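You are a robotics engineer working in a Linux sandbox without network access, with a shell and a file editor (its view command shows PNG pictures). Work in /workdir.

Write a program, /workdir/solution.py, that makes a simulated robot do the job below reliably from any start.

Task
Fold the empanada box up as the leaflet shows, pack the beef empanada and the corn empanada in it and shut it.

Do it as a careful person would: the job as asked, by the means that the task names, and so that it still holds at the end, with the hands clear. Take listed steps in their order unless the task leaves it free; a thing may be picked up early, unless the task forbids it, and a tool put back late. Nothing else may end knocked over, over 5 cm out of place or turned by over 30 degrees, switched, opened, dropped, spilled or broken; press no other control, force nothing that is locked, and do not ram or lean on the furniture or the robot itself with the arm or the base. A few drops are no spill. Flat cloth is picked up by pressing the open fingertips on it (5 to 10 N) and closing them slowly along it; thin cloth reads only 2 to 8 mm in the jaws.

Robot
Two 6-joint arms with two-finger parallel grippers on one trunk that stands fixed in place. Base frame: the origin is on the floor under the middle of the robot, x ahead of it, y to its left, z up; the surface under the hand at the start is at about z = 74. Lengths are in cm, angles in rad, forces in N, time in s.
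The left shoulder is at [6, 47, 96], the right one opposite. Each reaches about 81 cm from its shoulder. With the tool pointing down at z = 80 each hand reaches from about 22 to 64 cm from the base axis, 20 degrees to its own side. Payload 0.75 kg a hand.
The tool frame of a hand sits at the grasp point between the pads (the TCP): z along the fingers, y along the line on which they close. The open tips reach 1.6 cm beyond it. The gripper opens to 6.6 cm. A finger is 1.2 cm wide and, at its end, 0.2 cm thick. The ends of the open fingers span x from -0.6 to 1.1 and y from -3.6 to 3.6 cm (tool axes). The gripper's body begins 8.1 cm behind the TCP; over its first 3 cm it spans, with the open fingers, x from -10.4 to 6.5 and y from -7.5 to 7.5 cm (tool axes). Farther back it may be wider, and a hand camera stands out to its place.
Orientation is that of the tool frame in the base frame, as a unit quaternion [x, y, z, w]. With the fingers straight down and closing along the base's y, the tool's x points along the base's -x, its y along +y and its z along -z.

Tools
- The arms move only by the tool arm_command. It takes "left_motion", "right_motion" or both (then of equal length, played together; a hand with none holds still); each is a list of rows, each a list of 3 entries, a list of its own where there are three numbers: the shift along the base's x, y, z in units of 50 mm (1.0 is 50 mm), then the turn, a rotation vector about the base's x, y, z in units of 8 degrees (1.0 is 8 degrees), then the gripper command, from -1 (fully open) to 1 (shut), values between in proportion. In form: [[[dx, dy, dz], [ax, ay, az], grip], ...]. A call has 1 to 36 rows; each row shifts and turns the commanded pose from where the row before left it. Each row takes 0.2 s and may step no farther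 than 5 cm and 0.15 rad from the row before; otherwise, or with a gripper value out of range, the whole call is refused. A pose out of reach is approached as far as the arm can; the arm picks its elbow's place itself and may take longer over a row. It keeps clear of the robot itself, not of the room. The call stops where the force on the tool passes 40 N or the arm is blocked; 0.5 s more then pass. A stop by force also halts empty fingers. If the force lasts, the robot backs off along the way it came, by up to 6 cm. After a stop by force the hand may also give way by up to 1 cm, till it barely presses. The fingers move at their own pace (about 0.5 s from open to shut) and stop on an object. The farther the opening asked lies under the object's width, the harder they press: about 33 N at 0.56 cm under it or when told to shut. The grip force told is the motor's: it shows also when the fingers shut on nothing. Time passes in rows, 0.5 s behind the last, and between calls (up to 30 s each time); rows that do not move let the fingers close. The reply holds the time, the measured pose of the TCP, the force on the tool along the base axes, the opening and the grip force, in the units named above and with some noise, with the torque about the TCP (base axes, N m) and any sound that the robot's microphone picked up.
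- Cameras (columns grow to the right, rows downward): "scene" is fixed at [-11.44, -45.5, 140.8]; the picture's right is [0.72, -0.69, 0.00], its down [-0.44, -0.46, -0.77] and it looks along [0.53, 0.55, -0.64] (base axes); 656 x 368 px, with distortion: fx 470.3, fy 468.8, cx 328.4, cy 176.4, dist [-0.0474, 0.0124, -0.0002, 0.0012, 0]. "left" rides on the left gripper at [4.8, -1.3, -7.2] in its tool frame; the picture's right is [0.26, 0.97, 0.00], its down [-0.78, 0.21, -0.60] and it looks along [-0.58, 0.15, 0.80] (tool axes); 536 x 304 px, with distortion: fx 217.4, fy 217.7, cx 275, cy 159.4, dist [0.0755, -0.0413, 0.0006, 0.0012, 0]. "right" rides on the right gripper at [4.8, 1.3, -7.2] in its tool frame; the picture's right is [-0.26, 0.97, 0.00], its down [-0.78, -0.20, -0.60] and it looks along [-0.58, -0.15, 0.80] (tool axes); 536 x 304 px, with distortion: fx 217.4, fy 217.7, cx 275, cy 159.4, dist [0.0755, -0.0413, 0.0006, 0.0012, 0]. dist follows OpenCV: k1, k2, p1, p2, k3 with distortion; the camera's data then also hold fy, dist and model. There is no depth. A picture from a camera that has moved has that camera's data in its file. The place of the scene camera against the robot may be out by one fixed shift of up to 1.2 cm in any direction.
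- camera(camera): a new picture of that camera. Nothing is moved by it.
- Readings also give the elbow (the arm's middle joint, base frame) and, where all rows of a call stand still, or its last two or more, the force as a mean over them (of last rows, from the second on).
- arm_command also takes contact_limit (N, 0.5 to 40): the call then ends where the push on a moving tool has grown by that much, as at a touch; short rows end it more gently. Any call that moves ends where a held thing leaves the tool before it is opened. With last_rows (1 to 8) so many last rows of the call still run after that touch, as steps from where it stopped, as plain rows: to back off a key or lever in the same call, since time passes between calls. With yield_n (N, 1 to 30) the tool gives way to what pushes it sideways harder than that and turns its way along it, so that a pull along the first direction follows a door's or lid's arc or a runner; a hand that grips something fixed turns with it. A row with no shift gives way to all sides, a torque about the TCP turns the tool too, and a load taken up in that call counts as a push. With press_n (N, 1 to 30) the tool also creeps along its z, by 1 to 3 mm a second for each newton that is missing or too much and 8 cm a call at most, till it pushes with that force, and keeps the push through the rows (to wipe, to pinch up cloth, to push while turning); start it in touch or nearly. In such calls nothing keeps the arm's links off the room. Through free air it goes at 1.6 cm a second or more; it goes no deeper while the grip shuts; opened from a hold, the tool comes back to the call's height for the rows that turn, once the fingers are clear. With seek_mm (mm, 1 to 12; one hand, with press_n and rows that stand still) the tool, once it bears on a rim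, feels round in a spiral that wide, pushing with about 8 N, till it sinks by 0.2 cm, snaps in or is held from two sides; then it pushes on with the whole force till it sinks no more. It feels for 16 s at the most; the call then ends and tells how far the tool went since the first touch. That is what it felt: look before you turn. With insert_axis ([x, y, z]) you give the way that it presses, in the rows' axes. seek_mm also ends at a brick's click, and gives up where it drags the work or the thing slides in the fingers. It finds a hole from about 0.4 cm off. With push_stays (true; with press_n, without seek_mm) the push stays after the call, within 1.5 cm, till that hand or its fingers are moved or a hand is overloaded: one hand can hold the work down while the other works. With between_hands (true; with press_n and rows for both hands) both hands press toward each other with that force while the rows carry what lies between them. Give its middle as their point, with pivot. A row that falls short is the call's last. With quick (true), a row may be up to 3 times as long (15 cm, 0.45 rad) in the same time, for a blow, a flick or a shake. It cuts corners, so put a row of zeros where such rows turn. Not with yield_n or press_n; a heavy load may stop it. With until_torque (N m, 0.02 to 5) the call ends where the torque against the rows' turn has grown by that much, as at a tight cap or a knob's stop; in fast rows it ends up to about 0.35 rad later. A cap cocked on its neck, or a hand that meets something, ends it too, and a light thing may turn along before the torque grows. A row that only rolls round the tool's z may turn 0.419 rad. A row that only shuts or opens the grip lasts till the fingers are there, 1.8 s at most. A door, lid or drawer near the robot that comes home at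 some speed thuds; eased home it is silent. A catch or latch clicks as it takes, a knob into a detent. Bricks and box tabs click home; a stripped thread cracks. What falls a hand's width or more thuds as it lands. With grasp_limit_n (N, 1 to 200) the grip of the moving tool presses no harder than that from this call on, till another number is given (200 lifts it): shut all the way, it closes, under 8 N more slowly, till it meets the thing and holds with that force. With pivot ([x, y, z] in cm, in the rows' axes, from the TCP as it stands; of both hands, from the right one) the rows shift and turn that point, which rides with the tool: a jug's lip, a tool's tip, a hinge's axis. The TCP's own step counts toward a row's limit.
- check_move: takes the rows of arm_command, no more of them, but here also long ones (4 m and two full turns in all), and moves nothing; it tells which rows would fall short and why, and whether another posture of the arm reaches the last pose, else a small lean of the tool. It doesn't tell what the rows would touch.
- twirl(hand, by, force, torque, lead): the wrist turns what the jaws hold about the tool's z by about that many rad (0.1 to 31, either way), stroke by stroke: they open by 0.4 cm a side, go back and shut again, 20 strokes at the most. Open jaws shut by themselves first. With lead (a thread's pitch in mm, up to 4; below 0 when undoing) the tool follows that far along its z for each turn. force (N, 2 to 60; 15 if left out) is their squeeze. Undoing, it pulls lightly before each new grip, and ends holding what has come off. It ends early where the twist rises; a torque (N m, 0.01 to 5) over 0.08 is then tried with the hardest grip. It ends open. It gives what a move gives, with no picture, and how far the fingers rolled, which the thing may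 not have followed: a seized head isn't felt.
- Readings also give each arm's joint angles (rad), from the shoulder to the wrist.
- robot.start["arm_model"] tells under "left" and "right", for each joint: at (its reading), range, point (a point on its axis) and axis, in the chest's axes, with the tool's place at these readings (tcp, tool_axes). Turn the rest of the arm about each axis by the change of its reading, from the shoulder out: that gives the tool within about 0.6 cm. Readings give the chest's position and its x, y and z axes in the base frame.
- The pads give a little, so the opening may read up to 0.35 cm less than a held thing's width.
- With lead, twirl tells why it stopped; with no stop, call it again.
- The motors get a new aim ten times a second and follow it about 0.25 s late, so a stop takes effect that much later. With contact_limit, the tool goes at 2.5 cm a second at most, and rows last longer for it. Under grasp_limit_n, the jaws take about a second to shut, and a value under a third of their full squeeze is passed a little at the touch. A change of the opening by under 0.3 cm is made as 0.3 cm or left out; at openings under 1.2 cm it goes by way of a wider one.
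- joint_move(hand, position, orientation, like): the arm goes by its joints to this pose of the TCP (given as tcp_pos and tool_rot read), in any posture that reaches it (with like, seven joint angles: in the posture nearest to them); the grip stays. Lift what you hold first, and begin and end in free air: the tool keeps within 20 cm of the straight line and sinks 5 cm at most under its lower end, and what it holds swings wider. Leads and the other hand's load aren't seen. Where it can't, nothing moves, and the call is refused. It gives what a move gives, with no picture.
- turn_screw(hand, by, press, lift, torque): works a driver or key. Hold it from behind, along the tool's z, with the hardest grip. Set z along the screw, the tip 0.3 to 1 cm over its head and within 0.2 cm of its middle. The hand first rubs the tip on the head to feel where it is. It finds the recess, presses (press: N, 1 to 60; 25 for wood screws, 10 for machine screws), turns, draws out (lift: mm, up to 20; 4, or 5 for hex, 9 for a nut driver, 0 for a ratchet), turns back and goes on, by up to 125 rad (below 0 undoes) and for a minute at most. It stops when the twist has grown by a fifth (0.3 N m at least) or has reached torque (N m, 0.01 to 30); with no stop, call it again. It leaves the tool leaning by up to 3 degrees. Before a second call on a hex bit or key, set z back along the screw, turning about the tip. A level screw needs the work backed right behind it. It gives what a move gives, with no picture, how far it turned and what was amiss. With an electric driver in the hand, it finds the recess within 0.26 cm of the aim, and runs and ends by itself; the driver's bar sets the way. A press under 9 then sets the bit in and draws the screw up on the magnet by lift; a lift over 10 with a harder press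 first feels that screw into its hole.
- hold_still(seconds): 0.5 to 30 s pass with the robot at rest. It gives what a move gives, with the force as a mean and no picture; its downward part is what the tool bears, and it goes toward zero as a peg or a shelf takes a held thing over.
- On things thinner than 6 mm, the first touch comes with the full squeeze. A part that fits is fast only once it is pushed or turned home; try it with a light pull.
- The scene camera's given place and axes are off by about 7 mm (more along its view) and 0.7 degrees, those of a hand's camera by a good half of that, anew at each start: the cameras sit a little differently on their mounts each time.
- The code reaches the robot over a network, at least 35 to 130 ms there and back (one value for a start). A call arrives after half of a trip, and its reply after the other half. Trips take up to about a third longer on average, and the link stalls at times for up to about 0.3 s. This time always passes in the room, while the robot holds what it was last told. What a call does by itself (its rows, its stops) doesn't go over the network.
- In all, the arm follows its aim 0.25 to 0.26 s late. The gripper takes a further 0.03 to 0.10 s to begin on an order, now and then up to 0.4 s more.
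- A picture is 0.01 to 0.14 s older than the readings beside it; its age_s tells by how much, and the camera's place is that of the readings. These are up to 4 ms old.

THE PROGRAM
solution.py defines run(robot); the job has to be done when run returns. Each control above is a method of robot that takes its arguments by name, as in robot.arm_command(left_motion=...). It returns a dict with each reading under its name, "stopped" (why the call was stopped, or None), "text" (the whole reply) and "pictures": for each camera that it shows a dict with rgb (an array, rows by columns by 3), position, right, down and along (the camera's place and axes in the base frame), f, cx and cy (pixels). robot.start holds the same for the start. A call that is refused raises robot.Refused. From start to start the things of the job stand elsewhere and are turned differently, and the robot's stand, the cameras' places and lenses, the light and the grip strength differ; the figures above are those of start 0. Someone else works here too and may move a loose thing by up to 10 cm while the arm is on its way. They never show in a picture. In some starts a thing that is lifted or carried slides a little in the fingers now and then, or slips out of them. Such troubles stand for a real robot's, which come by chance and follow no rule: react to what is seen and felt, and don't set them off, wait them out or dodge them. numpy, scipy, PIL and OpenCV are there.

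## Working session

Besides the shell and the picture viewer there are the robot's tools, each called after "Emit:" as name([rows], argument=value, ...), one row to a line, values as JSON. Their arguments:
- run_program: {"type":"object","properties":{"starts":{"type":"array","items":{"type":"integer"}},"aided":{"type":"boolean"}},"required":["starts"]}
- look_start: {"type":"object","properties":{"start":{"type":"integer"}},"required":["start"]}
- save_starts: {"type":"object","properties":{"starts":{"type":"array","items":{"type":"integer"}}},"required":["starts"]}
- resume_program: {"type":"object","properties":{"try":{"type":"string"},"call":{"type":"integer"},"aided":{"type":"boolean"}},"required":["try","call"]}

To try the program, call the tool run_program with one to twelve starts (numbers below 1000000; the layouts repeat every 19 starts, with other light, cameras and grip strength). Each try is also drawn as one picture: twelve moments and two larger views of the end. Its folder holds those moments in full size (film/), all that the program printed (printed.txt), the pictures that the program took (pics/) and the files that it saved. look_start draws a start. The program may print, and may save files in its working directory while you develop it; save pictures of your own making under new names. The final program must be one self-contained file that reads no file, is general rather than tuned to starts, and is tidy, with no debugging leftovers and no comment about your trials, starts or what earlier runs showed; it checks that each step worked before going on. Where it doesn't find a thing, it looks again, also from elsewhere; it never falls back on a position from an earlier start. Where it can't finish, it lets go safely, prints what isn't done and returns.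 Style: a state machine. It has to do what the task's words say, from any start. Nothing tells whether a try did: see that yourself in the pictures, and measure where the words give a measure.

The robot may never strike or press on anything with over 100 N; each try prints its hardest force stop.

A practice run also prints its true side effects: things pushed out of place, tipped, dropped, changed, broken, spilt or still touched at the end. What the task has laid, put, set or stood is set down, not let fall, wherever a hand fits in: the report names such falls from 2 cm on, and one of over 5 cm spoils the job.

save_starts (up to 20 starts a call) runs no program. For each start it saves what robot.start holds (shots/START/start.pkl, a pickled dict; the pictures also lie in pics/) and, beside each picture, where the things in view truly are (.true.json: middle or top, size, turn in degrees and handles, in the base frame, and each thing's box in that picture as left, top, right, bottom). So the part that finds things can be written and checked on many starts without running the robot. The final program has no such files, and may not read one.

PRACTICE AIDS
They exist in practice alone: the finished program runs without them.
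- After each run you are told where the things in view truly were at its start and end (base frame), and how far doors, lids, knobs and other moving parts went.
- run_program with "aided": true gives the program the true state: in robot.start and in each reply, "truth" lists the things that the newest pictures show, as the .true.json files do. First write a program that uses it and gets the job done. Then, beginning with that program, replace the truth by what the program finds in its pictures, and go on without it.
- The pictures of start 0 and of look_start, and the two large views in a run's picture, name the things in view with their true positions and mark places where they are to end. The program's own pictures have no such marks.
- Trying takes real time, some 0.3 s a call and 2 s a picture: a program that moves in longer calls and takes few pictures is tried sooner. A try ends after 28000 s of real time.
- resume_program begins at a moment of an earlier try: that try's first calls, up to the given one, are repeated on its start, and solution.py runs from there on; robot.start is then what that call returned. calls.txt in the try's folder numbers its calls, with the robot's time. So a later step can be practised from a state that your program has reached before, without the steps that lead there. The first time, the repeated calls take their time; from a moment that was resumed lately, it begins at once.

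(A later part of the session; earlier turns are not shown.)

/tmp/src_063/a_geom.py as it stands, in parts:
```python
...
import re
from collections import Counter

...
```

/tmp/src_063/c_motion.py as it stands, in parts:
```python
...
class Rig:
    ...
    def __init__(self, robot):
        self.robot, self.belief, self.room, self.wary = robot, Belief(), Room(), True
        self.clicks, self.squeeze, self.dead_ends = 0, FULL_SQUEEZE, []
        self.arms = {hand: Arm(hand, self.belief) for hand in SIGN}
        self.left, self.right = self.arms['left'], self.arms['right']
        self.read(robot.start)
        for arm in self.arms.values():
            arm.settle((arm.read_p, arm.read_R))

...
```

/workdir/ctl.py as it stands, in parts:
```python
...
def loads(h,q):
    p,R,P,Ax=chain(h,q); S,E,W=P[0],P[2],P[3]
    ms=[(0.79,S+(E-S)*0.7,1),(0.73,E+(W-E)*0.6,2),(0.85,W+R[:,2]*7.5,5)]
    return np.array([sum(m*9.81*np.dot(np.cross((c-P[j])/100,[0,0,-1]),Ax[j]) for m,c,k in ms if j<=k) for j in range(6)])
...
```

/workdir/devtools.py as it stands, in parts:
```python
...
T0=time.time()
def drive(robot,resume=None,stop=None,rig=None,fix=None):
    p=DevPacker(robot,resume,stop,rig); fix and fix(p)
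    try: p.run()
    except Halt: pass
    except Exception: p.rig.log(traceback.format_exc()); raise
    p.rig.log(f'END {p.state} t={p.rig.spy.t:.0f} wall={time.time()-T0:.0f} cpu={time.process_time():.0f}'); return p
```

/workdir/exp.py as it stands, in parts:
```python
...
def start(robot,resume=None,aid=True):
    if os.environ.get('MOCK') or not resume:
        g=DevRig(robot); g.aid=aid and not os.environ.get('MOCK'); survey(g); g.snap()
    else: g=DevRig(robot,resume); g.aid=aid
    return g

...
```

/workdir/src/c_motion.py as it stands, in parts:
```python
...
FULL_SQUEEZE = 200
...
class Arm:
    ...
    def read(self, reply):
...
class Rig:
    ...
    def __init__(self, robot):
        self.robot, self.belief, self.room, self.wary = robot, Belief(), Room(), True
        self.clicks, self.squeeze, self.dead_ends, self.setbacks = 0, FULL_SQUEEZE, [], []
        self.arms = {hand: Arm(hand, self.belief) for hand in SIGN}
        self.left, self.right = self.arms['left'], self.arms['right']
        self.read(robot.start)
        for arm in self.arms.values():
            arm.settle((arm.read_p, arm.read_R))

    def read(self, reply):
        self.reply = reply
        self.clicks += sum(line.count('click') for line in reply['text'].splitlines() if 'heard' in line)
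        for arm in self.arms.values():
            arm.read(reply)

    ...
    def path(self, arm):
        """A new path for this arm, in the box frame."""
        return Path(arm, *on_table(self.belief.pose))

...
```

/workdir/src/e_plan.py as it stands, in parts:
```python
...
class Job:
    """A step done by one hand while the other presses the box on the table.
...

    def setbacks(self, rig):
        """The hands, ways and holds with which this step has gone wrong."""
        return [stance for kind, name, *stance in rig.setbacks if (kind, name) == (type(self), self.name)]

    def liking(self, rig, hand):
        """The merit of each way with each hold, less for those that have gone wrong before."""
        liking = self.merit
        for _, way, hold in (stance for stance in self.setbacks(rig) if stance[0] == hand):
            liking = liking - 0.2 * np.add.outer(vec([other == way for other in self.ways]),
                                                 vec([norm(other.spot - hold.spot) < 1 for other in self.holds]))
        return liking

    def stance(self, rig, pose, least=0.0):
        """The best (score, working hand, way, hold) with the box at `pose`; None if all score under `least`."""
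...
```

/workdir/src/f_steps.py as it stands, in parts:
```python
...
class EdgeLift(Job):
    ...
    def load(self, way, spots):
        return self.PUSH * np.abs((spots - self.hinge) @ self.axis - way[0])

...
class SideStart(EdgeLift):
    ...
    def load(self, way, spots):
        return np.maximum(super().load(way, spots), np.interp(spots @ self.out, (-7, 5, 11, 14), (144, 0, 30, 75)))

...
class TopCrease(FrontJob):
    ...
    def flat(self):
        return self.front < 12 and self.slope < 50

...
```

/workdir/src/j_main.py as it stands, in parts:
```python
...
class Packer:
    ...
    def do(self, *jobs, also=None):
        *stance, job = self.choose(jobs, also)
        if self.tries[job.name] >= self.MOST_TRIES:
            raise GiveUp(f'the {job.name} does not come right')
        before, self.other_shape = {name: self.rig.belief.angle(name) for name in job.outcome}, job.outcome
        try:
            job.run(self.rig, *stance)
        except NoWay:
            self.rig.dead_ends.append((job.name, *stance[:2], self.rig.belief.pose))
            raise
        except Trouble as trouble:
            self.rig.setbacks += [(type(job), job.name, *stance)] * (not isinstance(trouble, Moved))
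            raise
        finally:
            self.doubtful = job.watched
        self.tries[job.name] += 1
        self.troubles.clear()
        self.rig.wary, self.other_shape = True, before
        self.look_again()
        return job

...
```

```bash
cd /workdir && python3 - <<'E'
def sub(path, old, new):
    s=open(path).read(); assert s.count(old)==1,(path,old,s.count(old)); open(path,'w').write(s.replace(old,new))
sub('src/f_steps.py',"return self.front < 12 and self.slope < 50","return bool(self.front < 12 and self.slope < 50)")
sub('devtools.py',"""def drive(robot,resume=None,stop=None,rig=None,fix=None):
""","""def nearest(robot,cands):
    def d(c):
        rg=pickle.loads(pickle.load(open(glob.glob(f'/workdir/runs/{c[0]}*')[0]+'/snaps.pkl','rb'))[c[1]])[1]
        return sum(norm(a.read_p-robot.start[h+'_tcp_pos']) for h,a in rg['arms'].items())
    return min(cands,key=d)
def drive(robot,resume=None,stop=None,rig=None,fix=None):
    if isinstance(resume,list): resume=nearest(robot,resume); print(resume)
""")
E
time ./mockall; cut -c1-260 /tmp/mockall.txt
```

```text
                                                                 ^^^^^^^^^^^^^^^^^^^
                                                                 ^^^^^^^^^^^^^^^^^^^
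                                                                 ^^^^^^^^^^^^^^^^^^^
                                                                 ^^^^^^^^^^^^^^^^^^^
                                                                 ^^^^^^^^^^^^^^^^^^^
                                                                 ^^^^^^^^^^^^^^^^^^^
                                                                 ^^^^^^^^^^^^^^^^^^^
                                                                 ^^^^^^^^^^^^^^^^^^^
                                                                 ^^^^^^^^^^^^^^^^^^^
                                                                 ^^^^^^^^^^^^^^^^^^^
                                                                 ^^^^^^^^^^^^^^^^^^^
                                                                 ^^^^^^^^^^^^^^^^^^^
                                                                 ^^^^^^^^^^^^^^^^^^^
                                                                 ^^^^^^^^^^^^^^^^^^^
                                                                 ^^^^^^^^^^^^^^^^^^^
                                                                 ^^^^^^^^^^^^^^^^^^^
                                                                 ^^^^^^^^^^^^^^^^^^^
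                                                                 ^^^^^^^^^^^^^^^^^^^
                                                                 ^^^^^^^^^^^^^^^^^^^
                                        ~~~~~~~~~^^^^^^^^^^^^^^^^^^^^^^^^^^^^^^^^^^^^^^^^^^^^^^^^^^^^^^
                                        ~~~~~~~~~^^^^^^^^^^^^^^^^^^^^^^^^^^^^^^^^^^^^^^^^^^^^^^^^^^^^^^
                                        ~~~~~~~~~^^^^^^^^^^^^^^^^^^^^^^^^^^^^^^^^^^^^^^^^^^^^^^^^^^^^^^
                                        ~~~~~~~~~^^^^^^^^^^^^^^^^^^^^^^^^^^^^^^^^^^^^^^^^^^^^^^^^^^^^^^
                             ~~~~~~~~~~~~~~^^^^^^^^^^^
                             ~~~~~~~~~~~~~~^^^^^^^^^^^
                             ~~~~~~~~~~~~~~^^^^^^^^^^^
                             ~~~~~~~~~~~~~~^^^^^^^^^^^
                             ~~~~~~~~~~~~~~^^^^^^^^^^^
                             ~~~~~~~~~~~~~~^^^^^^^^^^^
                             ~~~~~~~~~~~~~~^^^^^^^^^^^
                             ~~~~~~~~~~~~~~^^^^^^^^^^^
                             ~~~~~~~~~~~~~~^^^^^^^^^^^
                             ~~~~~~~~~~~~~~^^^^^^^^^^^
                             ~~~~~~~~~~~~~~^^^^^^^^^^^
                             ~~~~~~~~~~~~~~^^^^^^^^^^^
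                             ~~~~~~~~~~~~~~^^^^^^^^^^^
                             ~~~~~~~~~~~~~~^^^^^^^^^^^
                             ~~~~~~~~~~~~~~^^^^^^^^^^^
                             ~~~~~~~~~~~~~~^^^^^^^^^^^
                             ~~~~~~~~~~~~~~^^^^^^^^^^^
                             ~~~~~~~~~~~~~~^^^^^^^^^^^
                             ~~~~~~~~~~~~~~^^^^^^^^^^^
                   ~~~~~~~~~~~^^^^^^^^^^^^
                   ~~~~~~~~~~~^^^^^^^^^^^^
                   ~~~~~~~~~~~^^^^^^^^^^^^
                   ~~~~~~~~~~~^^^^^^^^^^^^
                   ~~~~~~~~~~~^^^^^^^^^^^^
                   ~~~~~~~~~~~^^^^^^^^^^^^
                   ~~~~~~~~~~~^^^^^^^^^^^^
                   ~~~~~~~~~~~^^^^^^^^^^^^
                   ~~~~~~~~~~~^^^^^^^^^^^^
                   ~~~~~~~~~~~^^^^^^^^^^^^
                   ~~~~~~~~~~~^^^^^^^^^^^^
                   ~~~~~~~~~~~^^^^^^^^^^^^
                   ~~~~~~~~~~~^^^^^^^^^^^^
                   ~~~~~~~~~~~^^^^^^^^^^^^
                   ~~~~~~~~~~~^^^^^^^^^^^^
                   ~~~~~~~~~~~^^^^^^^^^^^^
                   ~~~~~~~~~~~^^^^^^^^^^^^
                   ~~~~~~~~~~~^^^^^^^^^^^^
                   ~~~~~~~~~~~^^^^^^^^^^^^
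                 ~~~~~~~~~^^
                 ~~~~~~~~~^^
                 ~~~~~~~~~^^
                 ~~~~~~~~~^^
                 ~~~~~~~~~^^
                 ~~~~~~~~~^^
                 ~~~~~~~~~^^
                 ~~~~~~~~~^^
                 ~~~~~~~~~^^
                 ~~~~~~~~~^^
                 ~~~~~~~~~^^
                 ~~~~~~~~~^^
                 ~~~~~~~~~^^
                 ~~~~~~~~~^^
                 ~~~~~~~~~^^
                 ~~~~~~~~~^^
                 ~~~~~~~~~^^
                 ~~~~~~~~~^^
                 ~~~~~~~~~^^
                ~~~~~~~~~~~~^^
                ~~~~~~~~~~~~^^
                ~~~~~~~~~~~~^^
                ~~~~~~~~~~~~^^
                ~~~~~~~~~~~~^^
                ~~~~~~~~~~~~^^
                ~~~~~~~~~~~~^^
                ~~~~~~~~~~~~^^
                ~~~~~~~~~~~~^^
                ~~~~~~~~~~~~^^
                ~~~~~~~~~~~~^^
                ~~~~~~~~~~~~^^
                ~~~~~~~~~~~~^^
                ~~~~~~~~~~~~^^
                ~~~~~~~~~~~~^^
                ~~~~~~~~~~~~^^
                ~~~~~~~~~~~~^^
                ~~~~~~~~~~~~^^
                ~~~~~~~~~~~~^^
            ~~~~^^^^^^^^^^^^^
            ~~~~^^^^^^^^^^^^^
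            ~~~~^^^^^^^^^^^^^
            ~~~~^^^^^^^^^^^^^
            ~~~~^^^^^^^^^^^^^^^^^
            ~~~~^^^^^^^^^^^^^^^^^
            ~~~~^^^^^^^^^^^^^^^^^
            ~~~~^^^^^^^^^^^^^^^^^
            ~~~~^^^^^^^^^^^^^^^^^
            ~~~~^^^^^^^^^^^^^^^^^
            ~~~~^^^^^^^^^^^^^^^^^
            ~~~~^^^^^^^^^^^^^^^^^
            ~~~~^^^^^^^^^^^^^^^^^
            ~~~~^^^^^^^^^^^^^^^^^
            ~~~~^^^^^^^^^^^^^^^^^
            ~~~~^^^^^^^^^^^^^^^^^
            ~~~~^^^^^^^^^^^^^^^^^
            ~~~~^^^^^^^^^^^^^^^^^
            ~~~~^^^^^^^^^^^^^^^^^
           ~~~~~~~~~~~~~~~~~~~~~~~~~^^
           ~~~~~~~~~~~~~~~~~~~~~~~~~^^
           ~~~~~~~~~~~~~~~~~~~~~~~~~^^
           ~~~~~~~~~~~~~~~~~~~~~~~~~^^
           ~~~~~~~~~~~~~~~~~~~~~~~~~^^
           ~~~~~~~~~~~~~~~~~~~~~~~~~^^
           ~~~~~~~~~~~~~~~~~~~~~~~~~^^
           ~~~~~~~~~~~~~~~~~~~~~~~~~^^
           ~~~~~~~~~~~~~~~~~~~~~~~~~^^
           ~~~~~~~~~~~~~~~~~~~~~~~~~^^
           ~~~~~~~~~~~~~~~~~~~~~~~~~^^
           ~~~~~~~~~~~~~~~~~~~~~~~~~^^
           ~~~~~~~~~~~~~~~~~~~~~~~~~^^
           ~~~~~~~~~~~~~~~~~~~~~~~~~^^
           ~~~~~~~~~~~~~~~~~~~~~~~~~^^
           ~~~~~~~~~~~~~~~~~~~~~~~~~^^
           ~~~~~~~~~~~~~~~~~~~~~~~~~^^
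           ~~~~~~~~~~~~~~~~~~~~~~~~~^^
           ~~~~~~~~~~~~~~~~~~~~~~~~~^^
         ~~~~~^^
         ~~~~~^^
         ~~~~~^^
         ~~~~~^^
         ~~~~~^^
         ~~~~~^^
         ~~~~~^^
         ~~~~~^^
         ~~~~~^^
         ~~~~~^^
         ~~~~~^^
         ~~~~~^^
         ~~~~~^^
         ~~~~~^^
         ~~~~~^^
         ~~~~~^^
         ~~~~~^^
         ~~~~~^^
         ~~~~~^^
    *stance, job = self.choose(jobs, also)
    *stance, job = self.choose(jobs, also)
    *stance, job = self.choose(jobs, also)
    *stance, job = self.choose(jobs, also)
    *stance, job = self.choose(jobs, also)
    *stance, job = self.choose(jobs, also)
    *stance, job = self.choose(jobs, also)
    *stance, job = self.choose(jobs, also)
    *stance, job = self.choose(jobs, also)
    *stance, job = self.choose(jobs, also)
    *stance, job = self.choose(jobs, also)
    *stance, job = self.choose(jobs, also)
    *stance, job = self.choose(jobs, also)
    *stance, job = self.choose(jobs, also)
    *stance, job = self.choose(jobs, also)
    *stance, job = self.choose(jobs, also)
    *stance, job = self.choose(jobs, also)
    *stance, job = self.choose(jobs, also)
    *stance, job = self.choose(jobs, also)
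    move = score < self.GOOD_ENOUGH and plan_move(rig, suits, score + 0.15 * (score > 0), jobs[0].home)
    move = score < self.GOOD_ENOUGH and plan_move(rig, suits, score + 0.15 * (score > 0), jobs[0].home)
    move = score < self.GOOD_ENOUGH and plan_move(rig, suits, score + 0.15 * (score > 0), jobs[0].home)
    move = score < self.GOOD_ENOUGH and plan_move(rig, suits, score + 0.15 * (score > 0), jobs[0].home)
    p=drive(m,rig=MockRig,stop=lambda p:sum(p.troubles.values())>=2); sys.stdout=out
    p=drive(m,rig=MockRig,stop=lambda p:sum(p.troubles.values())>=2); sys.stdout=out
    p=drive(m,rig=MockRig,stop=lambda p:sum(p.troubles.values())>=2); sys.stdout=out
    p=drive(m,rig=MockRig,stop=lambda p:sum(p.troubles.values())>=2); sys.stdout=out
    p=drive(m,rig=MockRig,stop=lambda p:sum(p.troubles.values())>=2); sys.stdout=out
    p=drive(m,rig=MockRig,stop=lambda p:sum(p.troubles.values())>=2); sys.stdout=out
    p=drive(m,rig=MockRig,stop=lambda p:sum(p.troubles.values())>=2); sys.stdout=out
    p=drive(m,rig=MockRig,stop=lambda p:sum(p.troubles.values())>=2); sys.stdout=out
    p=drive(m,rig=MockRig,stop=lambda p:sum(p.troubles.values())>=2); sys.stdout=out
    p=drive(m,rig=MockRig,stop=lambda p:sum(p.troubles.values())>=2); sys.stdout=out
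    p=drive(m,rig=MockRig,stop=lambda p:sum(p.troubles.values())>=2); sys.stdout=out
    p=drive(m,rig=MockRig,stop=lambda p:sum(p.troubles.values())>=2); sys.stdout=out
    p=drive(m,rig=MockRig,stop=lambda p:sum(p.troubles.values())>=2); sys.stdout=out
    p=drive(m,rig=MockRig,stop=lambda p:sum(p.troubles.values())>=2); sys.stdout=out
    p=drive(m,rig=MockRig,stop=lambda p:sum(p.troubles.values())>=2); sys.stdout=out
    p=drive(m,rig=MockRig,stop=lambda p:sum(p.troubles.values())>=2); sys.stdout=out
    p=drive(m,rig=MockRig,stop=lambda p:sum(p.troubles.values())>=2); sys.stdout=out
    p=drive(m,rig=MockRig,stop=lambda p:sum(p.troubles.values())>=2); sys.stdout=out
    p=drive(m,rig=MockRig,stop=lambda p:sum(p.troubles.values())>=2); sys.stdout=out
    return getattr(self, self.state)()
    return getattr(self, self.state)()
    return getattr(self, self.state)()
    return getattr(self, self.state)()
    return getattr(self, self.state)()
    return getattr(self, self.state)()
    return getattr(self, self.state)()
    return getattr(self, self.state)()
    return getattr(self, self.state)()
    return getattr(self, self.state)()
    return getattr(self, self.state)()
    return getattr(self, self.state)()
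    return getattr(self, self.state)()
    return getattr(self, self.state)()
    return getattr(self, self.state)()
    return getattr(self, self.state)()
    return getattr(self, self.state)()
    return getattr(self, self.state)()
    return getattr(self, self.state)()
    return max(options, key=lambda option: option[0] - 0.2 * len(option[-1].setbacks(rig)), default=(0,))
    return max(options, key=lambda option: option[0] - 0.2 * len(option[-1].setbacks(rig)), default=(0,))
    return max(options, key=lambda option: option[0] - 0.2 * len(option[-1].setbacks(rig)), default=(0,))
    return max(options, key=lambda option: option[0] - 0.2 * len(option[-1].setbacks(rig)), default=(0,))
    return max(options, key=lambda option: option[0] - 0.2 * len(option[-1].setbacks(rig)), default=(0,))
    return max(options, key=lambda option: option[0] - 0.2 * len(option[-1].setbacks(rig)), default=(0,))
    return max(options, key=lambda option: option[0] - 0.2 * len(option[-1].setbacks(rig)), default=(0,))
    return max(options, key=lambda option: option[0] - 0.2 * len(option[-1].setbacks(rig)), default=(0,))
    return max(options, key=lambda option: option[0] - 0.2 * len(option[-1].setbacks(rig)), default=(0,))
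    return max(options, key=lambda option: option[0] - 0.2 * len(option[-1].setbacks(rig)), default=(0,))
    return max(options, key=lambda option: option[0] - 0.2 * len(option[-1].setbacks(rig)), default=(0,))
    return max(options, key=lambda option: option[0] - 0.2 * len(option[-1].setbacks(rig)), default=(0,))
    return max(options, key=lambda option: option[0] - 0.2 * len(option[-1].setbacks(rig)), default=(0,))
    return max(options, key=lambda option: option[0] - 0.2 * len(option[-1].setbacks(rig)), default=(0,))
    return max(options, key=lambda option: option[0] - 0.2 * len(option[-1].setbacks(rig)), default=(0,))
    return max(options, key=lambda option: option[0] - 0.2 * len(option[-1].setbacks(rig)), default=(0,))
    return max(options, key=lambda option: option[0] - 0.2 * len(option[-1].setbacks(rig)), default=(0,))
    return max(options, key=lambda option: option[0] - 0.2 * len(option[-1].setbacks(rig)), default=(0,))
    return max(options, key=lambda option: option[0] - 0.2 * len(option[-1].setbacks(rig)), default=(0,))
    return max(options, key=lambda option: option[0] - 0.2 * len(option[-1].setbacks(rig)), default=(0,))
    return max(options, key=lambda option: option[0] - 0.2 * len(option[-1].setbacks(rig)), default=(0,))
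    return max(options, key=lambda option: option[0] - 0.2 * len(option[-1].setbacks(rig)), default=(0,))
    return max(options, key=lambda option: option[0] - 0.2 * len(option[-1].setbacks(rig)), default=(0,))
    return max(options, key=lambda option: option[0] - 0.2 * len(option[-1].setbacks(rig)), default=(0,))
    return max(options, key=lambda option: option[0] - 0.2 * len(option[-1].setbacks(rig)), default=(0,))
    return max(options, key=lambda option: option[0] - 0.2 * len(option[-1].setbacks(rig)), default=(0,))
    return max(options, key=lambda option: option[0] - 0.2 * len(option[-1].setbacks(rig)), default=(0,))
    return max(options, key=lambda option: option[0] - 0.2 * len(option[-1].setbacks(rig)), default=(0,))
    return max(options, key=lambda option: option[0] - 0.2 * len(option[-1].setbacks(rig)), default=(0,))
    return max(options, key=lambda option: option[0] - 0.2 * len(option[-1].setbacks(rig)), default=(0,))
    return max(options, key=lambda option: option[0] - 0.2 * len(option[-1].setbacks(rig)), default=(0,))
    return max(options, key=lambda option: option[0] - 0.2 * len(option[-1].setbacks(rig)), default=(0,))
    return max(options, key=lambda option: option[0] - 0.2 * len(option[-1].setbacks(rig)), default=(0,))
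    return max(options, key=lambda option: option[0] - 0.2 * len(option[-1].setbacks(rig)), default=(0,))
    return max(options, key=lambda option: option[0] - 0.2 * len(option[-1].setbacks(rig)), default=(0,))
    return max(options, key=lambda option: option[0] - 0.2 * len(option[-1].setbacks(rig)), default=(0,))
    return max(options, key=lambda option: option[0] - 0.2 * len(option[-1].setbacks(rig)), default=(0,))
    return max(options, key=lambda option: option[0] - 0.2 * len(option[-1].setbacks(rig)), default=(0,))
    score = best(pose, least)[0]
    score = best(pose, least)[0]
    score = best(pose, least)[0]
    score = best(pose, least)[0]
    score = best(rig.belief.pose)[0]
    score = best(rig.belief.pose)[0]
    score = best(rig.belief.pose)[0]
    score = best(rig.belief.pose)[0]
    score = best(rig.belief.pose)[0]
    score = best(rig.belief.pose)[0]
    score = best(rig.belief.pose)[0]
    score = best(rig.belief.pose)[0]
    score = best(rig.belief.pose)[0]
    score = best(rig.belief.pose)[0]
    score = best(rig.belief.pose)[0]
    score = best(rig.belief.pose)[0]
    score = best(rig.belief.pose)[0]
    score = best(rig.belief.pose)[0]
< truncated lines 274-331 >
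...=time.process_time(); r=super().choose(jobs,also); hand,way,hold,job=r; b=s.rig.belief
    t=time.process_time(); r=super().choose(jobs,also); hand,way,hold,job=r; b=s.rig.belief
    t=time.process_time(); r=super().choose(jobs,also); hand,way,hold,job=r; b=s.rig.belief
    t=time.process_time(); r=super().choose(jobs,also); hand,way,hold,job=r; b=s.rig.belief
    t=time.process_time(); r=super().choose(jobs,also); hand,way,hold,job=r; b=s.rig.belief
    try: p.run()
    try: p.run()
    try: p.run()
    try: p.run()
    try: p.run()
    try: p.run()
    try: p.run()
    try: p.run()
    try: p.run()
    try: p.run()
    try: p.run()
    try: p.run()
    try: p.run()
    try: p.run()
    try: p.run()
    try: p.run()
    try: p.run()
    try: p.run()
    try: p.run()
    try: return super().step()
    try: return super().step()
    try: return super().step()
    try: return super().step()
    try: return super().step()
    try: return super().step()
    try: return super().step()
    try: return super().step()
    try: return super().step()
    try: return super().step()
    try: return super().step()
    try: return super().step()
    try: return super().step()
    try: return super().step()
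    try: return super().step()
    try: return super().step()
    try: return super().step()
    try: return super().step()
    try: return super().step()
    ~~~~~~~^^^^^^^^^^^^^^^^^^^^^^^^^^^^^^^^^^^
    ~~~~~~~^^^^^^^^^^^^^^^^^^^^^^^^^^^^^^^^^^^
    ~~~~~~~^^^^^^^^^^^^^^^^^^^^^^^^^^^^^^^^^^^
    ~~~~~~~^^^^^^^^^^^^^^^^^^^^^^^^^^^^^^^^^^^
    ~~~~~~~^^^^^^^^^^^^^^^^^^^^^^^^^^^^^^^^^^^
    ~~~~~~~^^^^^^^^^^^^^^^^^^^^^^^^^^^^^^^^^^^
    ~~~~~~~^^^^^^^^^^^^^^^^^^^^^^^^^^^^^^^^^^^
    ~~~~~~~^^^^^^^^^^^^^^^^^^^^^^^^^^^^^^^^^^^
    ~~~~~~~^^^^^^^^^^^^^^^^^^^^^^^^^^^^^^^^^^^
    ~~~~~~~^^^^^^^^^^^^^^^^^^^^^^^^^^^^^^^^^^^
    ~~~~~~~^^^^^^^^^^^^^^^^^^^^^^^^^^^^^^^^^^^
    ~~~~~~~^^^^^^^^^^^^^^^^^^^^^^^^^^^^^^^^^^^
    ~~~~~~~^^^^^^^^^^^^^^^^^^^^^^^^^^^^^^^^^^^
    ~~~~~~~^^^^^^^^^^^^^^^^^^^^^^^^^^^^^^^^^^^
    ~~~~~~~^^^^^^^^^^^^^^^^^^^^^^^^^^^^^^^^^^^
    ~~~~~~~^^^^^^^^^^^^^^^^^^^^^^^^^^^^^^^^^^^
    ~~~~~~~^^^^^^^^^^^^^^^^^^^^^^^^^^^^^^^^^^^
    ~~~~~~~^^^^^^^^^^^^^^^^^^^^^^^^^^^^^^^^^^^
    ~~~~~~~^^^^^^^^^^^^^^^^^^^^^^^^^^^^^^^^^^^
  File "/workdir/devtools.py", line 110, in step
  File "/workdir/devtools.py", line 110, in step
  File "/workdir/devtools.py", line 110, in step
  File "/workdir/devtools.py", line 110, in step
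  File "/workdir/devtools.py", line 110, in step
  File "/workdir/devtools.py", line 110, in step
  File "/workdir/devtools.py", line 110, in step
  File "/workdir/devtools.py", line 110, in step
  File "/workdir/devtools.py", line 110, in step
  File "/workdir/devtools.py", line 110, in step
  File "/workdir/devtools.py", line 110, in step
  File "/workdir/devtools.py", line 110, in step
  File "/workdir/devtools.py", line 110, in step
  File "/workdir/devtools.py", line 110, in step
  File "/workdir/devtools.py", line 110, in step
  File "/workdir/devtools.py", line 110, in step
  File "/workdir/devtools.py", line 110, in step
  File "/workdir/devtools.py", line 110, in step
  File "/workdir/devtools.py", line 110, in step
  File "/workdir/devtools.py", line 113, in choose
  File "/workdir/devtools.py", line 113, in choose
  File "/workdir/devtools.py", line 113, in choose
  File "/workdir/devtools.py", line 113, in choose
  File "/workdir/devtools.py", line 113, in choose
  File "/workdir/devtools.py", line 113, in choose
  File "/workdir/devtools.py", line 113, in choose
  File "/workdir/devtools.py", line 113, in choose
  File "/workdir/devtools.py", line 113, in choose
  File "/workdir/devtools.py", line 113, in choose
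  File "/workdir/devtools.py", line 113, in choose
  File "/workdir/devtools.py", line 113, in choose
  File "/workdir/devtools.py", line 113, in choose
  File "/workdir/devtools.py", line 113, in choose
  File "/workdir/devtools.py", line 113, in choose
  File "/workdir/devtools.py", line 113, in choose
  File "/workdir/devtools.py", line 113, in choose
  File "/workdir/devtools.py", line 113, in choose
  File "/workdir/devtools.py", line 113, in choose
  File "/workdir/devtools.py", line 124, in drive
  File "/workdir/devtools.py", line 124, in drive
  File "/workdir/devtools.py", line 124, in drive
  File "/workdir/devtools.py", line 124, in drive
  File "/workdir/devtools.py", line 124, in drive
  File "/workdir/devtools.py", line 124, in drive
  File "/workdir/devtools.py", line 124, in drive
  File "/workdir/devtools.py", line 124, in drive
  File "/workdir/devtools.py", line 124, in drive
  File "/workdir/devtools.py", line 124, in drive
  File "/workdir/devtools.py", line 124, in drive
  File "/workdir/devtools.py", line 124, in drive
  File "/workdir/devtools.py", line 124, in drive
  File "/workdir/devtools.py", line 124, in drive
  File "/workdir/devtools.py", line 124, in drive
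  File "/workdir/devtools.py", line 124, in drive
  File "/workdir/devtools.py", line 124, in drive
  File "/workdir/devtools.py", line 124, in drive
  File "/workdir/devtools.py", line 124, in drive
  File "/workdir/mock.py", line 47, in <module>
  File "/workdir/mock.py", line 47, in <module>
  File "/workdir/mock.py", line 47, in <module>
  File "/workdir/mock.py", line 47, in <module>
  File "/workdir/mock.py", line 47, in <module>
  File "/workdir/mock.py", line 47, in <module>
  File "/workdir/mock.py", line 47, in <module>
  File "/workdir/mock.py", line 47, in <module>
  File "/workdir/mock.py", line 47, in <module>
  File "/workdir/mock.py", line 47, in <module>
  File "/workdir/mock.py", line 47, in <module>
  File "/workdir/mock.py", line 47, in <module>
  File "/workdir/mock.py", line 47, in <module>
  File "/workdir/mock.py", line 47, in <module>
  File "/workdir/mock.py", line 47, in <module>
  File "/workdir/mock.py", line 47, in <module>
  File "/workdir/mock.py", line 47, in <module>
  File "/workdir/mock.py", line 47, in <module>
  File "/workdir/mock.py", line 47, in <module>
  File "/workdir/src/h_move.py", line 115, in plan_move
  File "/workdir/src/h_move.py", line 115, in plan_move
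  File "/workdir/src/h_move.py", line 115, in plan_move
  File "/workdir/src/h_move.py", line 115, in plan_move
  File "/workdir/src/j_main.py", line 110, in do
  File "/workdir/src/j_main.py", line 110, in do
  File "/workdir/src/j_main.py", line 110, in do
  File "/workdir/src/j_main.py", line 110, in do
  File "/workdir/src/j_main.py", line 110, in do
  File "/workdir/src/j_main.py", line 110, in do
  File "/workdir/src/j_main.py", line 110, in do
  File "/workdir/src/j_main.py", line 110, in do
  File "/workdir/src/j_main.py", line 110, in do
  File "/workdir/src/j_main.py", line 110, in do
  File "/workdir/src/j_main.py", line 110, in do
  File "/workdir/src/j_main.py", line 110, in do
  File "/workdir/src/j_main.py", line 110, in do
  File "/workdir/src/j_main.py", line 110, in do
  File "/workdir/src/j_main.py", line 110, in do
  File "/workdir/src/j_main.py", line 110, in do
  File "/workdir/src/j_main.py", line 110, in do
  File "/workdir/src/j_main.py", line 110, in do
  File "/workdir/src/j_main.py", line 110, in do
  File "/workdir/src/j_main.py", line 224, in pack
  File "/workdir/src/j_main.py", line 224, in pack
  File "/workdir/src/j_main.py", line 224, in pack
  File "/workdir/src/j_main.py", line 224, in pack
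  File "/workdir/src/j_main.py", line 224, in pack
  File "/workdir/src/j_main.py", line 224, in pack
  File "/workdir/src/j_main.py", line 224, in pack
  File "/workdir/src/j_main.py", line 224, in pack
  File "/workdir/src/j_main.py", line 224, in pack
  File "/workdir/src/j_main.py", line 224, in pack
  File "/workdir/src/j_main.py", line 224, in pack
  File "/workdir/src/j_main.py", line 224, in pack
  File "/workdir/src/j_main.py", line 224, in pack
  File "/workdir/src/j_main.py", line 224, in pack
  File "/workdir/src/j_main.py", line 224, in pack
  File "/workdir/src/j_main.py", line 224, in pack
  File "/workdir/src/j_main.py", line 224, in pack
  File "/workdir/src/j_main.py", line 224, in pack
  File "/workdir/src/j_main.py", line 224, in pack
  File "/workdir/src/j_main.py", line 48, in run
  File "/workdir/src/j_main.py", line 48, in run
  File "/workdir/src/j_main.py", line 48, in run
  File "/workdir/src/j_main.py", line 48, in run
  File "/workdir/src/j_main.py", line 48, in run
  File "/workdir/src/j_main.py", line 48, in run
  File "/workdir/src/j_main.py", line 48, in run
  File "/workdir/src/j_main.py", line 48, in run
  File "/workdir/src/j_main.py", line 48, in run
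  File "/workdir/src/j_main.py", line 48, in run
  File "/workdir/src/j_main.py", line 48, in run
  File "/workdir/src/j_main.py", line 48, in run
  File "/workdir/src/j_main.py", line 48, in run
  File "/workdir/src/j_main.py", line 48, in run
  File "/workdir/src/j_main.py", line 48, in run
  File "/workdir/src/j_main.py", line 48, in run
  File "/workdir/src/j_main.py", line 48, in run
  File "/workdir/src/j_main.py", line 48, in run
  File "/workdir/src/j_main.py", line 48, in run
  File "/workdir/src/j_main.py", line 64, in step
  File "/workdir/src/j_main.py", line 64, in step
  File "/workdir/src/j_main.py", line 64, in step
  File "/workdir/src/j_main.py", line 64, in step
  File "/workdir/src/j_main.py", line 64, in step
  File "/workdir/src/j_main.py", line 64, in step
  File "/workdir/src/j_main.py", line 64, in step
  File "/workdir/src/j_main.py", line 64, in step
  File "/workdir/src/j_main.py", line 64, in step
  File "/workdir/src/j_main.py", line 64, in step
  File "/workdir/src/j_main.py", line 64, in step
  File "/workdir/src/j_main.py", line 64, in step
  File "/workdir/src/j_main.py", line 64, in step
  File "/workdir/src/j_main.py", line 64, in step
  File "/workdir/src/j_main.py", line 64, in step
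  File "/workdir/src/j_main.py", line 64, in step
  File "/workdir/src/j_main.py", line 64, in step
  File "/workdir/src/j_main.py", line 64, in step
  File "/workdir/src/j_main.py", line 64, in step
  File "/workdir/src/j_main.py", line 90, in <lambda>
  File "/workdir/src/j_main.py", line 90, in <lambda>
  File "/workdir/src/j_main.py", line 90, in <lambda>
  File "/workdir/src/j_main.py", line 90, in <lambda>
  File "/workdir/src/j_main.py", line 90, in <lambda>
  File "/workdir/src/j_main.py", line 90, in <lambda>
  File "/workdir/src/j_main.py", line 90, in <lambda>
  File "/workdir/src/j_main.py", line 90, in <lambda>
  File "/workdir/src/j_main.py", line 90, in <lambda>
  File "/workdir/src/j_main.py", line 90, in <lambda>
  File "/workdir/src/j_main.py", line 90, in <lambda>
  File "/workdir/src/j_main.py", line 90, in <lambda>
  File "/workdir/src/j_main.py", line 90, in <lambda>
  File "/workdir/src/j_main.py", line 90, in <lambda>
  File "/workdir/src/j_main.py", line 90, in <lambda>
  File "/workdir/src/j_main.py", line 90, in <lambda>
  File "/workdir/src/j_main.py", line 90, in <lambda>
  File "/workdir/src/j_main.py", line 90, in <lambda>
  File "/workdir/src/j_main.py", line 90, in <lambda>
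  File "/workdir/src/j_main.py", line 90, in best
  File "/workdir/src/j_main.py", line 90, in best
  File "/workdir/src/j_main.py", line 90, in best
  File "/workdir/src/j_main.py", line 90, in best
  File "/workdir/src/j_main.py", line 90, in best
  File "/workdir/src/j_main.py", line 90, in best
  File "/workdir/src/j_main.py", line 90, in best
  File "/workdir/src/j_main.py", line 90, in best
  File "/workdir/src/j_main.py", line 90, in best
  File "/workdir/src/j_main.py", line 90, in best
  File "/workdir/src/j_main.py", line 90, in best
  File "/workdir/src/j_main.py", line 90, in best
  File "/workdir/src/j_main.py", line 90, in best
  File "/workdir/src/j_main.py", line 90, in best
  File "/workdir/src/j_main.py", line 90, in best
  File "/workdir/src/j_main.py", line 90, in best
  File "/workdir/src/j_main.py", line 90, in best
  File "/workdir/src/j_main.py", line 90, in best
  File "/workdir/src/j_main.py", line 90, in best
  File "/workdir/src/j_main.py", line 93, in suits
  File "/workdir/src/j_main.py", line 93, in suits
  File "/workdir/src/j_main.py", line 93, in suits
  File "/workdir/src/j_main.py", line 93, in suits
  File "/workdir/src/j_main.py", line 97, in choose
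  File "/workdir/src/j_main.py", line 97, in choose
  File "/workdir/src/j_main.py", line 97, in choose
  File "/workdir/src/j_main.py", line 97, in choose
  File "/workdir/src/j_main.py", line 97, in choose
  File "/workdir/src/j_main.py", line 97, in choose
  File "/workdir/src/j_main.py", line 97, in choose
  File "/workdir/src/j_main.py", line 97, in choose
  File "/workdir/src/j_main.py", line 97, in choose
  File "/workdir/src/j_main.py", line 97, in choose
  File "/workdir/src/j_main.py", line 97, in choose
  File "/workdir/src/j_main.py", line 97, in choose
  File "/workdir/src/j_main.py", line 97, in choose
  File "/workdir/src/j_main.py", line 97, in choose
  File "/workdir/src/j_main.py", line 97, in choose
  File "/workdir/src/j_main.py", line 98, in choose
  File "/workdir/src/j_main.py", line 98, in choose
  File "/workdir/src/j_main.py", line 98, in choose
  File "/workdir/src/j_main.py", line 98, in choose
AttributeError: 'Pack' object has no attribute 'setbacks'
AttributeError: 'Pack' object has no attribute 'setbacks'
AttributeError: 'Pack' object has no attribute 'setbacks'
AttributeError: 'Pack' object has no attribute 'setbacks'
AttributeError: 'Pack' object has no attribute 'setbacks'
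AttributeError: 'Pack' object has no attribute 'setbacks'
AttributeError: 'Pack' object has no attribute 'setbacks'
AttributeError: 'Pack' object has no attribute 'setbacks'
AttributeError: 'Pack' object has no attribute 'setbacks'
AttributeError: 'Pack' object has no attribute 'setbacks'
AttributeError: 'Pack' object has no attribute 'setbacks'
AttributeError: 'Pack' object has no attribute 'setbacks'
AttributeError: 'Pack' object has no attribute 'setbacks'
AttributeError: 'Pack' object has no attribute 'setbacks'
AttributeError: 'Pack' object has no attribute 'setbacks'
AttributeError: 'Pack' object has no attribute 'setbacks'
AttributeError: 'Pack' object has no attribute 'setbacks'
AttributeError: 'Pack' object has no attribute 'setbacks'
AttributeError: 'Pack' object has no attribute 'setbacks'
Traceback (most recent call last):
Traceback (most recent call last):
Traceback (most recent call last):
Traceback (most recent call last):
Traceback (most recent call last):
Traceback (most recent call last):
Traceback (most recent call last):
Traceback (most recent call last):
Traceback (most recent call last):
Traceback (most recent call last):
Traceback (most recent call last):
Traceback (most recent call last):
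Traceback (most recent call last):
Traceback (most recent call last):
Traceback (most recent call last):
Traceback (most recent call last):
Traceback (most recent call last):
Traceback (most recent call last):
Traceback (most recent call last):
real	7m4.956s
user	13m1.436s
sys	0m53.249s
```

```bash
cd /workdir && python3 - <<'E'
def sub(path, old, new):
    s=open(path).read(); assert s.count(old)==1,(path,old,s.count(old)); open(path,'w').write(s.replace(old,new))
e='src/e_plan.py'
s=open(e).read(); a=s.index("    def setbacks(self, rig):"); b=s.index("    def liking(self")
open(e,'w').write(s[:a]+s[b:])
sub(e,"for _, way, hold in (stance for stance in self.setbacks(rig) if stance[0] == hand):","for _, way, hold in (stance for stance in rig.setbacks[type(self), self.name] if stance[0] == hand):")
sub('src/c_motion.py',"self.clicks, self.squeeze, self.dead_ends, self.setbacks = 0, FULL_SQUEEZE, [], []","self.clicks, self.squeeze, self.dead_ends = 0, FULL_SQUEEZE, []\n        self.setbacks = defaultdict(list)  # for each kind of step and part, the stances in which it went wrong")
j='src/j_main.py'
sub(j,"self.rig.setbacks += [(type(job), job.name, *stance)] * (not isinstance(trouble, Moved))","self.rig.setbacks[type(job), job.name] += [] if isinstance(trouble, Moved) else [stance]")
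sub(j,"""            return max(options, key=lambda option: option[0] - 0.2 * len(option[-1].setbacks(rig)), default=(0,))
""","""            return max(options, default=(0,),
                       key=lambda option: option[0] - 0.2 * len(rig.setbacks[type(option[-1]), option[-1].name]))
""")
sub('src/a_geom.py',"from collections import Counter","from collections import Counter, defaultdict")
E
sed -i 's#2>&1 | sort#2>/tmp/mockerr.txt | sort#' mockall
for i in $(seq 0 18); do echo -n "$i: "; grep -h "^JOB \(Top\|FrontR\)\|^!!" /tmp/mock/$i/log.txt | cut -d' ' -f2,4,5,11-16 | tr '\n' '|' | cut -c1-170; echo; done
cat > solution.py <<'E'
import sys; sys.path.insert(0,'/workdir')
from devtools import *
def run(robot): drive(robot,resume=[('063_start2',189),('063_start3',205),('063_start9',191),('063_start11',217),('063_start14',201),('063_start17',213)],stop=lambda p:p.state=='lid' or p.troubles['front']>1)
E
```

```text
0: TopCrease 0.64 left ([0.0, 5.0], 40) at [34.7, 19.2],-176|FrontRoll 0.64 left ([0.0, 5.0], 40) at [34.7, 19.2],-176|

1: TopCrease 0.56 left ([0.0, 5.0], 31) at [36.2, 16.7],-179|FrontRoll 0.59 left ([0.0, 5.0], 31) at [36.2, 16.7],-179|

2: TopCrease 0.74 left ([0.0, 3.5], 40) at [34.8, 16.6],179|FrontRoll 0.75 left ([0.0, 3.5], 40) at [34.8, 16.6],179|

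3: TopCrease 0.56 left ([0.0, 5.0], 31) at [33.3, 16.9],-169|FrontRoll 0.59 left ([-2.0, 5.0], 31) at [33.3, 16.9],-169|

4: TopCrease 0.64 left ([0.0, 5.0], 40) at [32.7, 19.6],175|FrontRoll 0.64 left ([0.0, 5.0], 40) at [32.7, 19.6],175|

5: TopCrease 0.74 left ([0.0, 3.5], 40) at [32.7, 17.1],176|FrontRoll 0.75 left ([0.0, 3.5], 40) at [32.7, 17.1],176|

6: TopCrease 0.63 right ([2.0, 3.5], 40) at [46.2, -6.9],28|FrontRoll 0.55 right ([2.0, 3.5], 40) at [46.2, -6.9],28|

7: TopCrease 0.63 left ([0.0, 5.0], 40) at [32.4, 21.1],179|FrontRoll 0.63 left ([0.0, 5.0], 40) at [32.4, 21.1],179|

8: TopCrease 0.72 left ([0.0, 3.5], 40) at [36.6, 14.8],-178|FrontRoll 0.72 left ([0.0, 3.5], 40) at [36.6, 14.8],-178|

9: TopCrease 0.74 left ([0.0, 3.5], 40) at [34.9, 17.2],173|FrontRoll 0.75 left ([0.0, 3.5], 40) at [34.9, 17.2],173|

10: TopCrease 0.64 left ([0.0, 5.0], 40) at [32.3, 20.4],-178|FrontRoll 0.64 left ([0.0, 5.0], 40) at [32.3, 20.4],-178|

11: TopCrease 0.52 left ([0.0, 5.0], 40) at [30.9, 22.2],-180|FrontRoll 0.52 left ([0.0, 5.0], 40) at [30.9, 22.2],-180|

12: TopCrease 0.64 left ([0.0, 5.0], 40) at [34.7, 19.4],-176|FrontRoll 0.64 left ([0.0, 5.0], 40) at [34.7, 19.4],-176|

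13: TopCrease 0.64 left ([0.0, 5.0], 40) at [36.0, 18.6],-177|FrontRoll 0.64 left ([0.0, 5.0], 40) at [36.0, 18.6],-177|

14: TopCrease 0.64 left ([0.0, 5.0], 40) at [34.2, 19.6],-175|FrontRoll 0.64 left ([0.0, 5.0], 40) at [34.2, 19.6],-175|

15: TopCrease 0.64 left ([0.0, 5.0], 40) at [32.6, 20.6],-179|FrontRoll 0.64 left ([0.0, 5.0], 40) at [32.6, 20.6],-179|

16: TopCrease 0.74 left ([0.0, 3.5], 40) at [35.5, 15.3],-180|FrontRoll 0.75 left ([0.0, 3.5], 40) at [35.5, 15.3],-180|

17: TopCrease 0.74 left ([0.0, 3.5], 40) at [35.0, 17.9],168|FrontRoll 0.75 left ([0.0, 3.5], 40) at [35.0, 17.9],168|

18: TopCrease 0.74 left ([0.0, 3.5], 40) at [34.2, 16.0],-180|FrontRoll 0.75 left ([0.0, 3.5], 40) at [34.2, 16.0],-180|
```

Emit:
resume_program(try="063_start9", call=191, aided=true)

```text
start 9: the program ran to its end; ended at 843 s after 69 calls; force stops 0; side effects: none; picture: runs/064_start9/film.png
truly, at the start (base frame, cm): empanada box middle [37.9, 21.7, 74.1], turned 163.0 degrees; beef empanada middle [48.5, -19.5, 76.1], turned 9.0 degrees; empanada box inside top [37.8, 21.5, 74.3], turned 163.0 degrees; corn empanada middle [48.8, -29.5, 76.1], turned -6.0 degrees; empanada box lid flap middle [29.7, -5.4, 74.1], turned to 0.0 degrees (shut 90.0, open 0.0); empanada box left lid wing middle [41.2, 0.2, 74.1], turned to 0.0 degrees (shut 90.0, open 0.0); empanada box lid middle [32.3, 3.1, 74.1], turned to 0.0 degrees (shut 90.0, open 0.0); serving board middle [48.6, -24.5, 74.4], turned 2.0 degrees; empanada box right lid wing middle [23.2, 5.6, 74.1], turned to 0.0 degrees (shut 90.0, open 0.0); empanada box right side middle [27.9, 24.7, 74.1], turned to 0.0 degrees (shut 90.0, open 0.0); empanada box back wall middle [35.0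, 12.1, 74.1], turned to -0.0 degrees (shut 90.0, open 0.0); empanada box front wall middle [40.7, 31.2, 74.1], turned to -0.0 degrees (shut 90.0, open 0.0); empanada box left side middle [47.8, 18.7, 74.1], turned to 0.0 degrees (shut 90.0, open 0.0); empanada box right back ear middle [25.1, 15.2, 74.1], turned to 0.0 degrees (shut 90.0, open 0.0); empanada box wall top middle [41.5, 33.6, 74.1], turned to -0.0 degrees (shut 90.0, open 0.0); empanada box right front ear middle [30.8, 34.4, 74.1], turned to -0.0 degrees (shut 90.0, open 0.0)
truly, at the end (base frame, cm): empanada box middle [34.0, 16.2, 74.2], turned 174.0 degrees; beef empanada middle [48.5, -19.5, 76.1], turned 9.0 degrees; empanada box inside top [34.0, 16.0, 74.3], turned 174.0 degrees; corn empanada middle [48.8, -29.5, 76.1], turned -6.0 degrees; empanada box right side middle [25.9, 17.1, 76.4], turned to 88.8 degrees (shut 90.0, open 0.0); empanada box wall top middle [34.8, 23.5, 78.7], turned to 80.3 degrees (shut 90.0, open 0.0); empanada box inner wall middle [34.8, 23.1, 76.5], turned to 98.7 degrees (shut 90.0, open 0.0); empanada box front wall middle [34.9, 23.8, 76.4], turned to 89.4 degrees (shut 90.0, open 0.0); empanada box right back ear middle [27.6, 9.5, 76.4], turned to 89.7 degrees (shut 90.0, open 0.0); empanada box left side middle [42.2, 15.3, 76.4], turned to 88.8 degrees (shut 90.0, open 0.0); empanada box back wall middle [32.9, 6.3, 74.2], turned to -0.0 degrees (shut 90.0, open 0.0); empanada box left back ear middle [38.8, 8.3, 76.4], turned to 89.9 degrees (shut 90.0, open 0.0); empanada box right lid wing middle [22.5, -2.3, 74.2], turned to 0.1 degrees (shut 90.0, open 0.0); empanada box lid middle [31.9, -3.0, 74.1], turned to 0.0 degrees (shut 90.0, open 0.0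); serving board middle [48.6, -24.5, 74.4], turned 2.0 degrees; empanada box lid flap middle [30.9, -11.9, 74.2], turned to 0.8 degrees (shut 90.0, open 0.0)
truly, parts that move: empanada box lid flap turns from 90 (shut) to 0 (open) degrees: 0 at the start, 0 to 0.8 on the way, 0.8 at the end; empanada box left lid wing turns from 90 (shut) to 0 (open) degrees: 0 at the start, 0 to 0.2 on the way, 0.2 at the end; empanada box lid turns from 90 (shut) to 0 (open) degrees: 0 at the start, -0.2 to 1.8 on the way, 0 at the end; empanada box right lid wing turns from 90 (shut) to 0 (open) degrees: 0 at the start, 0 to 0.1 on the way, 0.1 at the end; empanada box right side turns from 90 (shut) to 0 (open) degrees: 0 at the start, 0 to 137.5 on the way, 88.8 at the end; empanada box back wall turns from 90 (shut) to 0 (open) degrees: -0 at the start, -2.2 to 0.5 on the way, -0 at the end; empanada box front wall turns from 90 (shut) to 0 (open) degrees: -0 at the start, -0 to 92.9 on the way, 89.4 at the end; empanada box left side turns from 90 (shut) to 0 (open) degrees: 0 at the start, 0 to 137 on the way, 88.8 at the end
('063_start9', 191)
```

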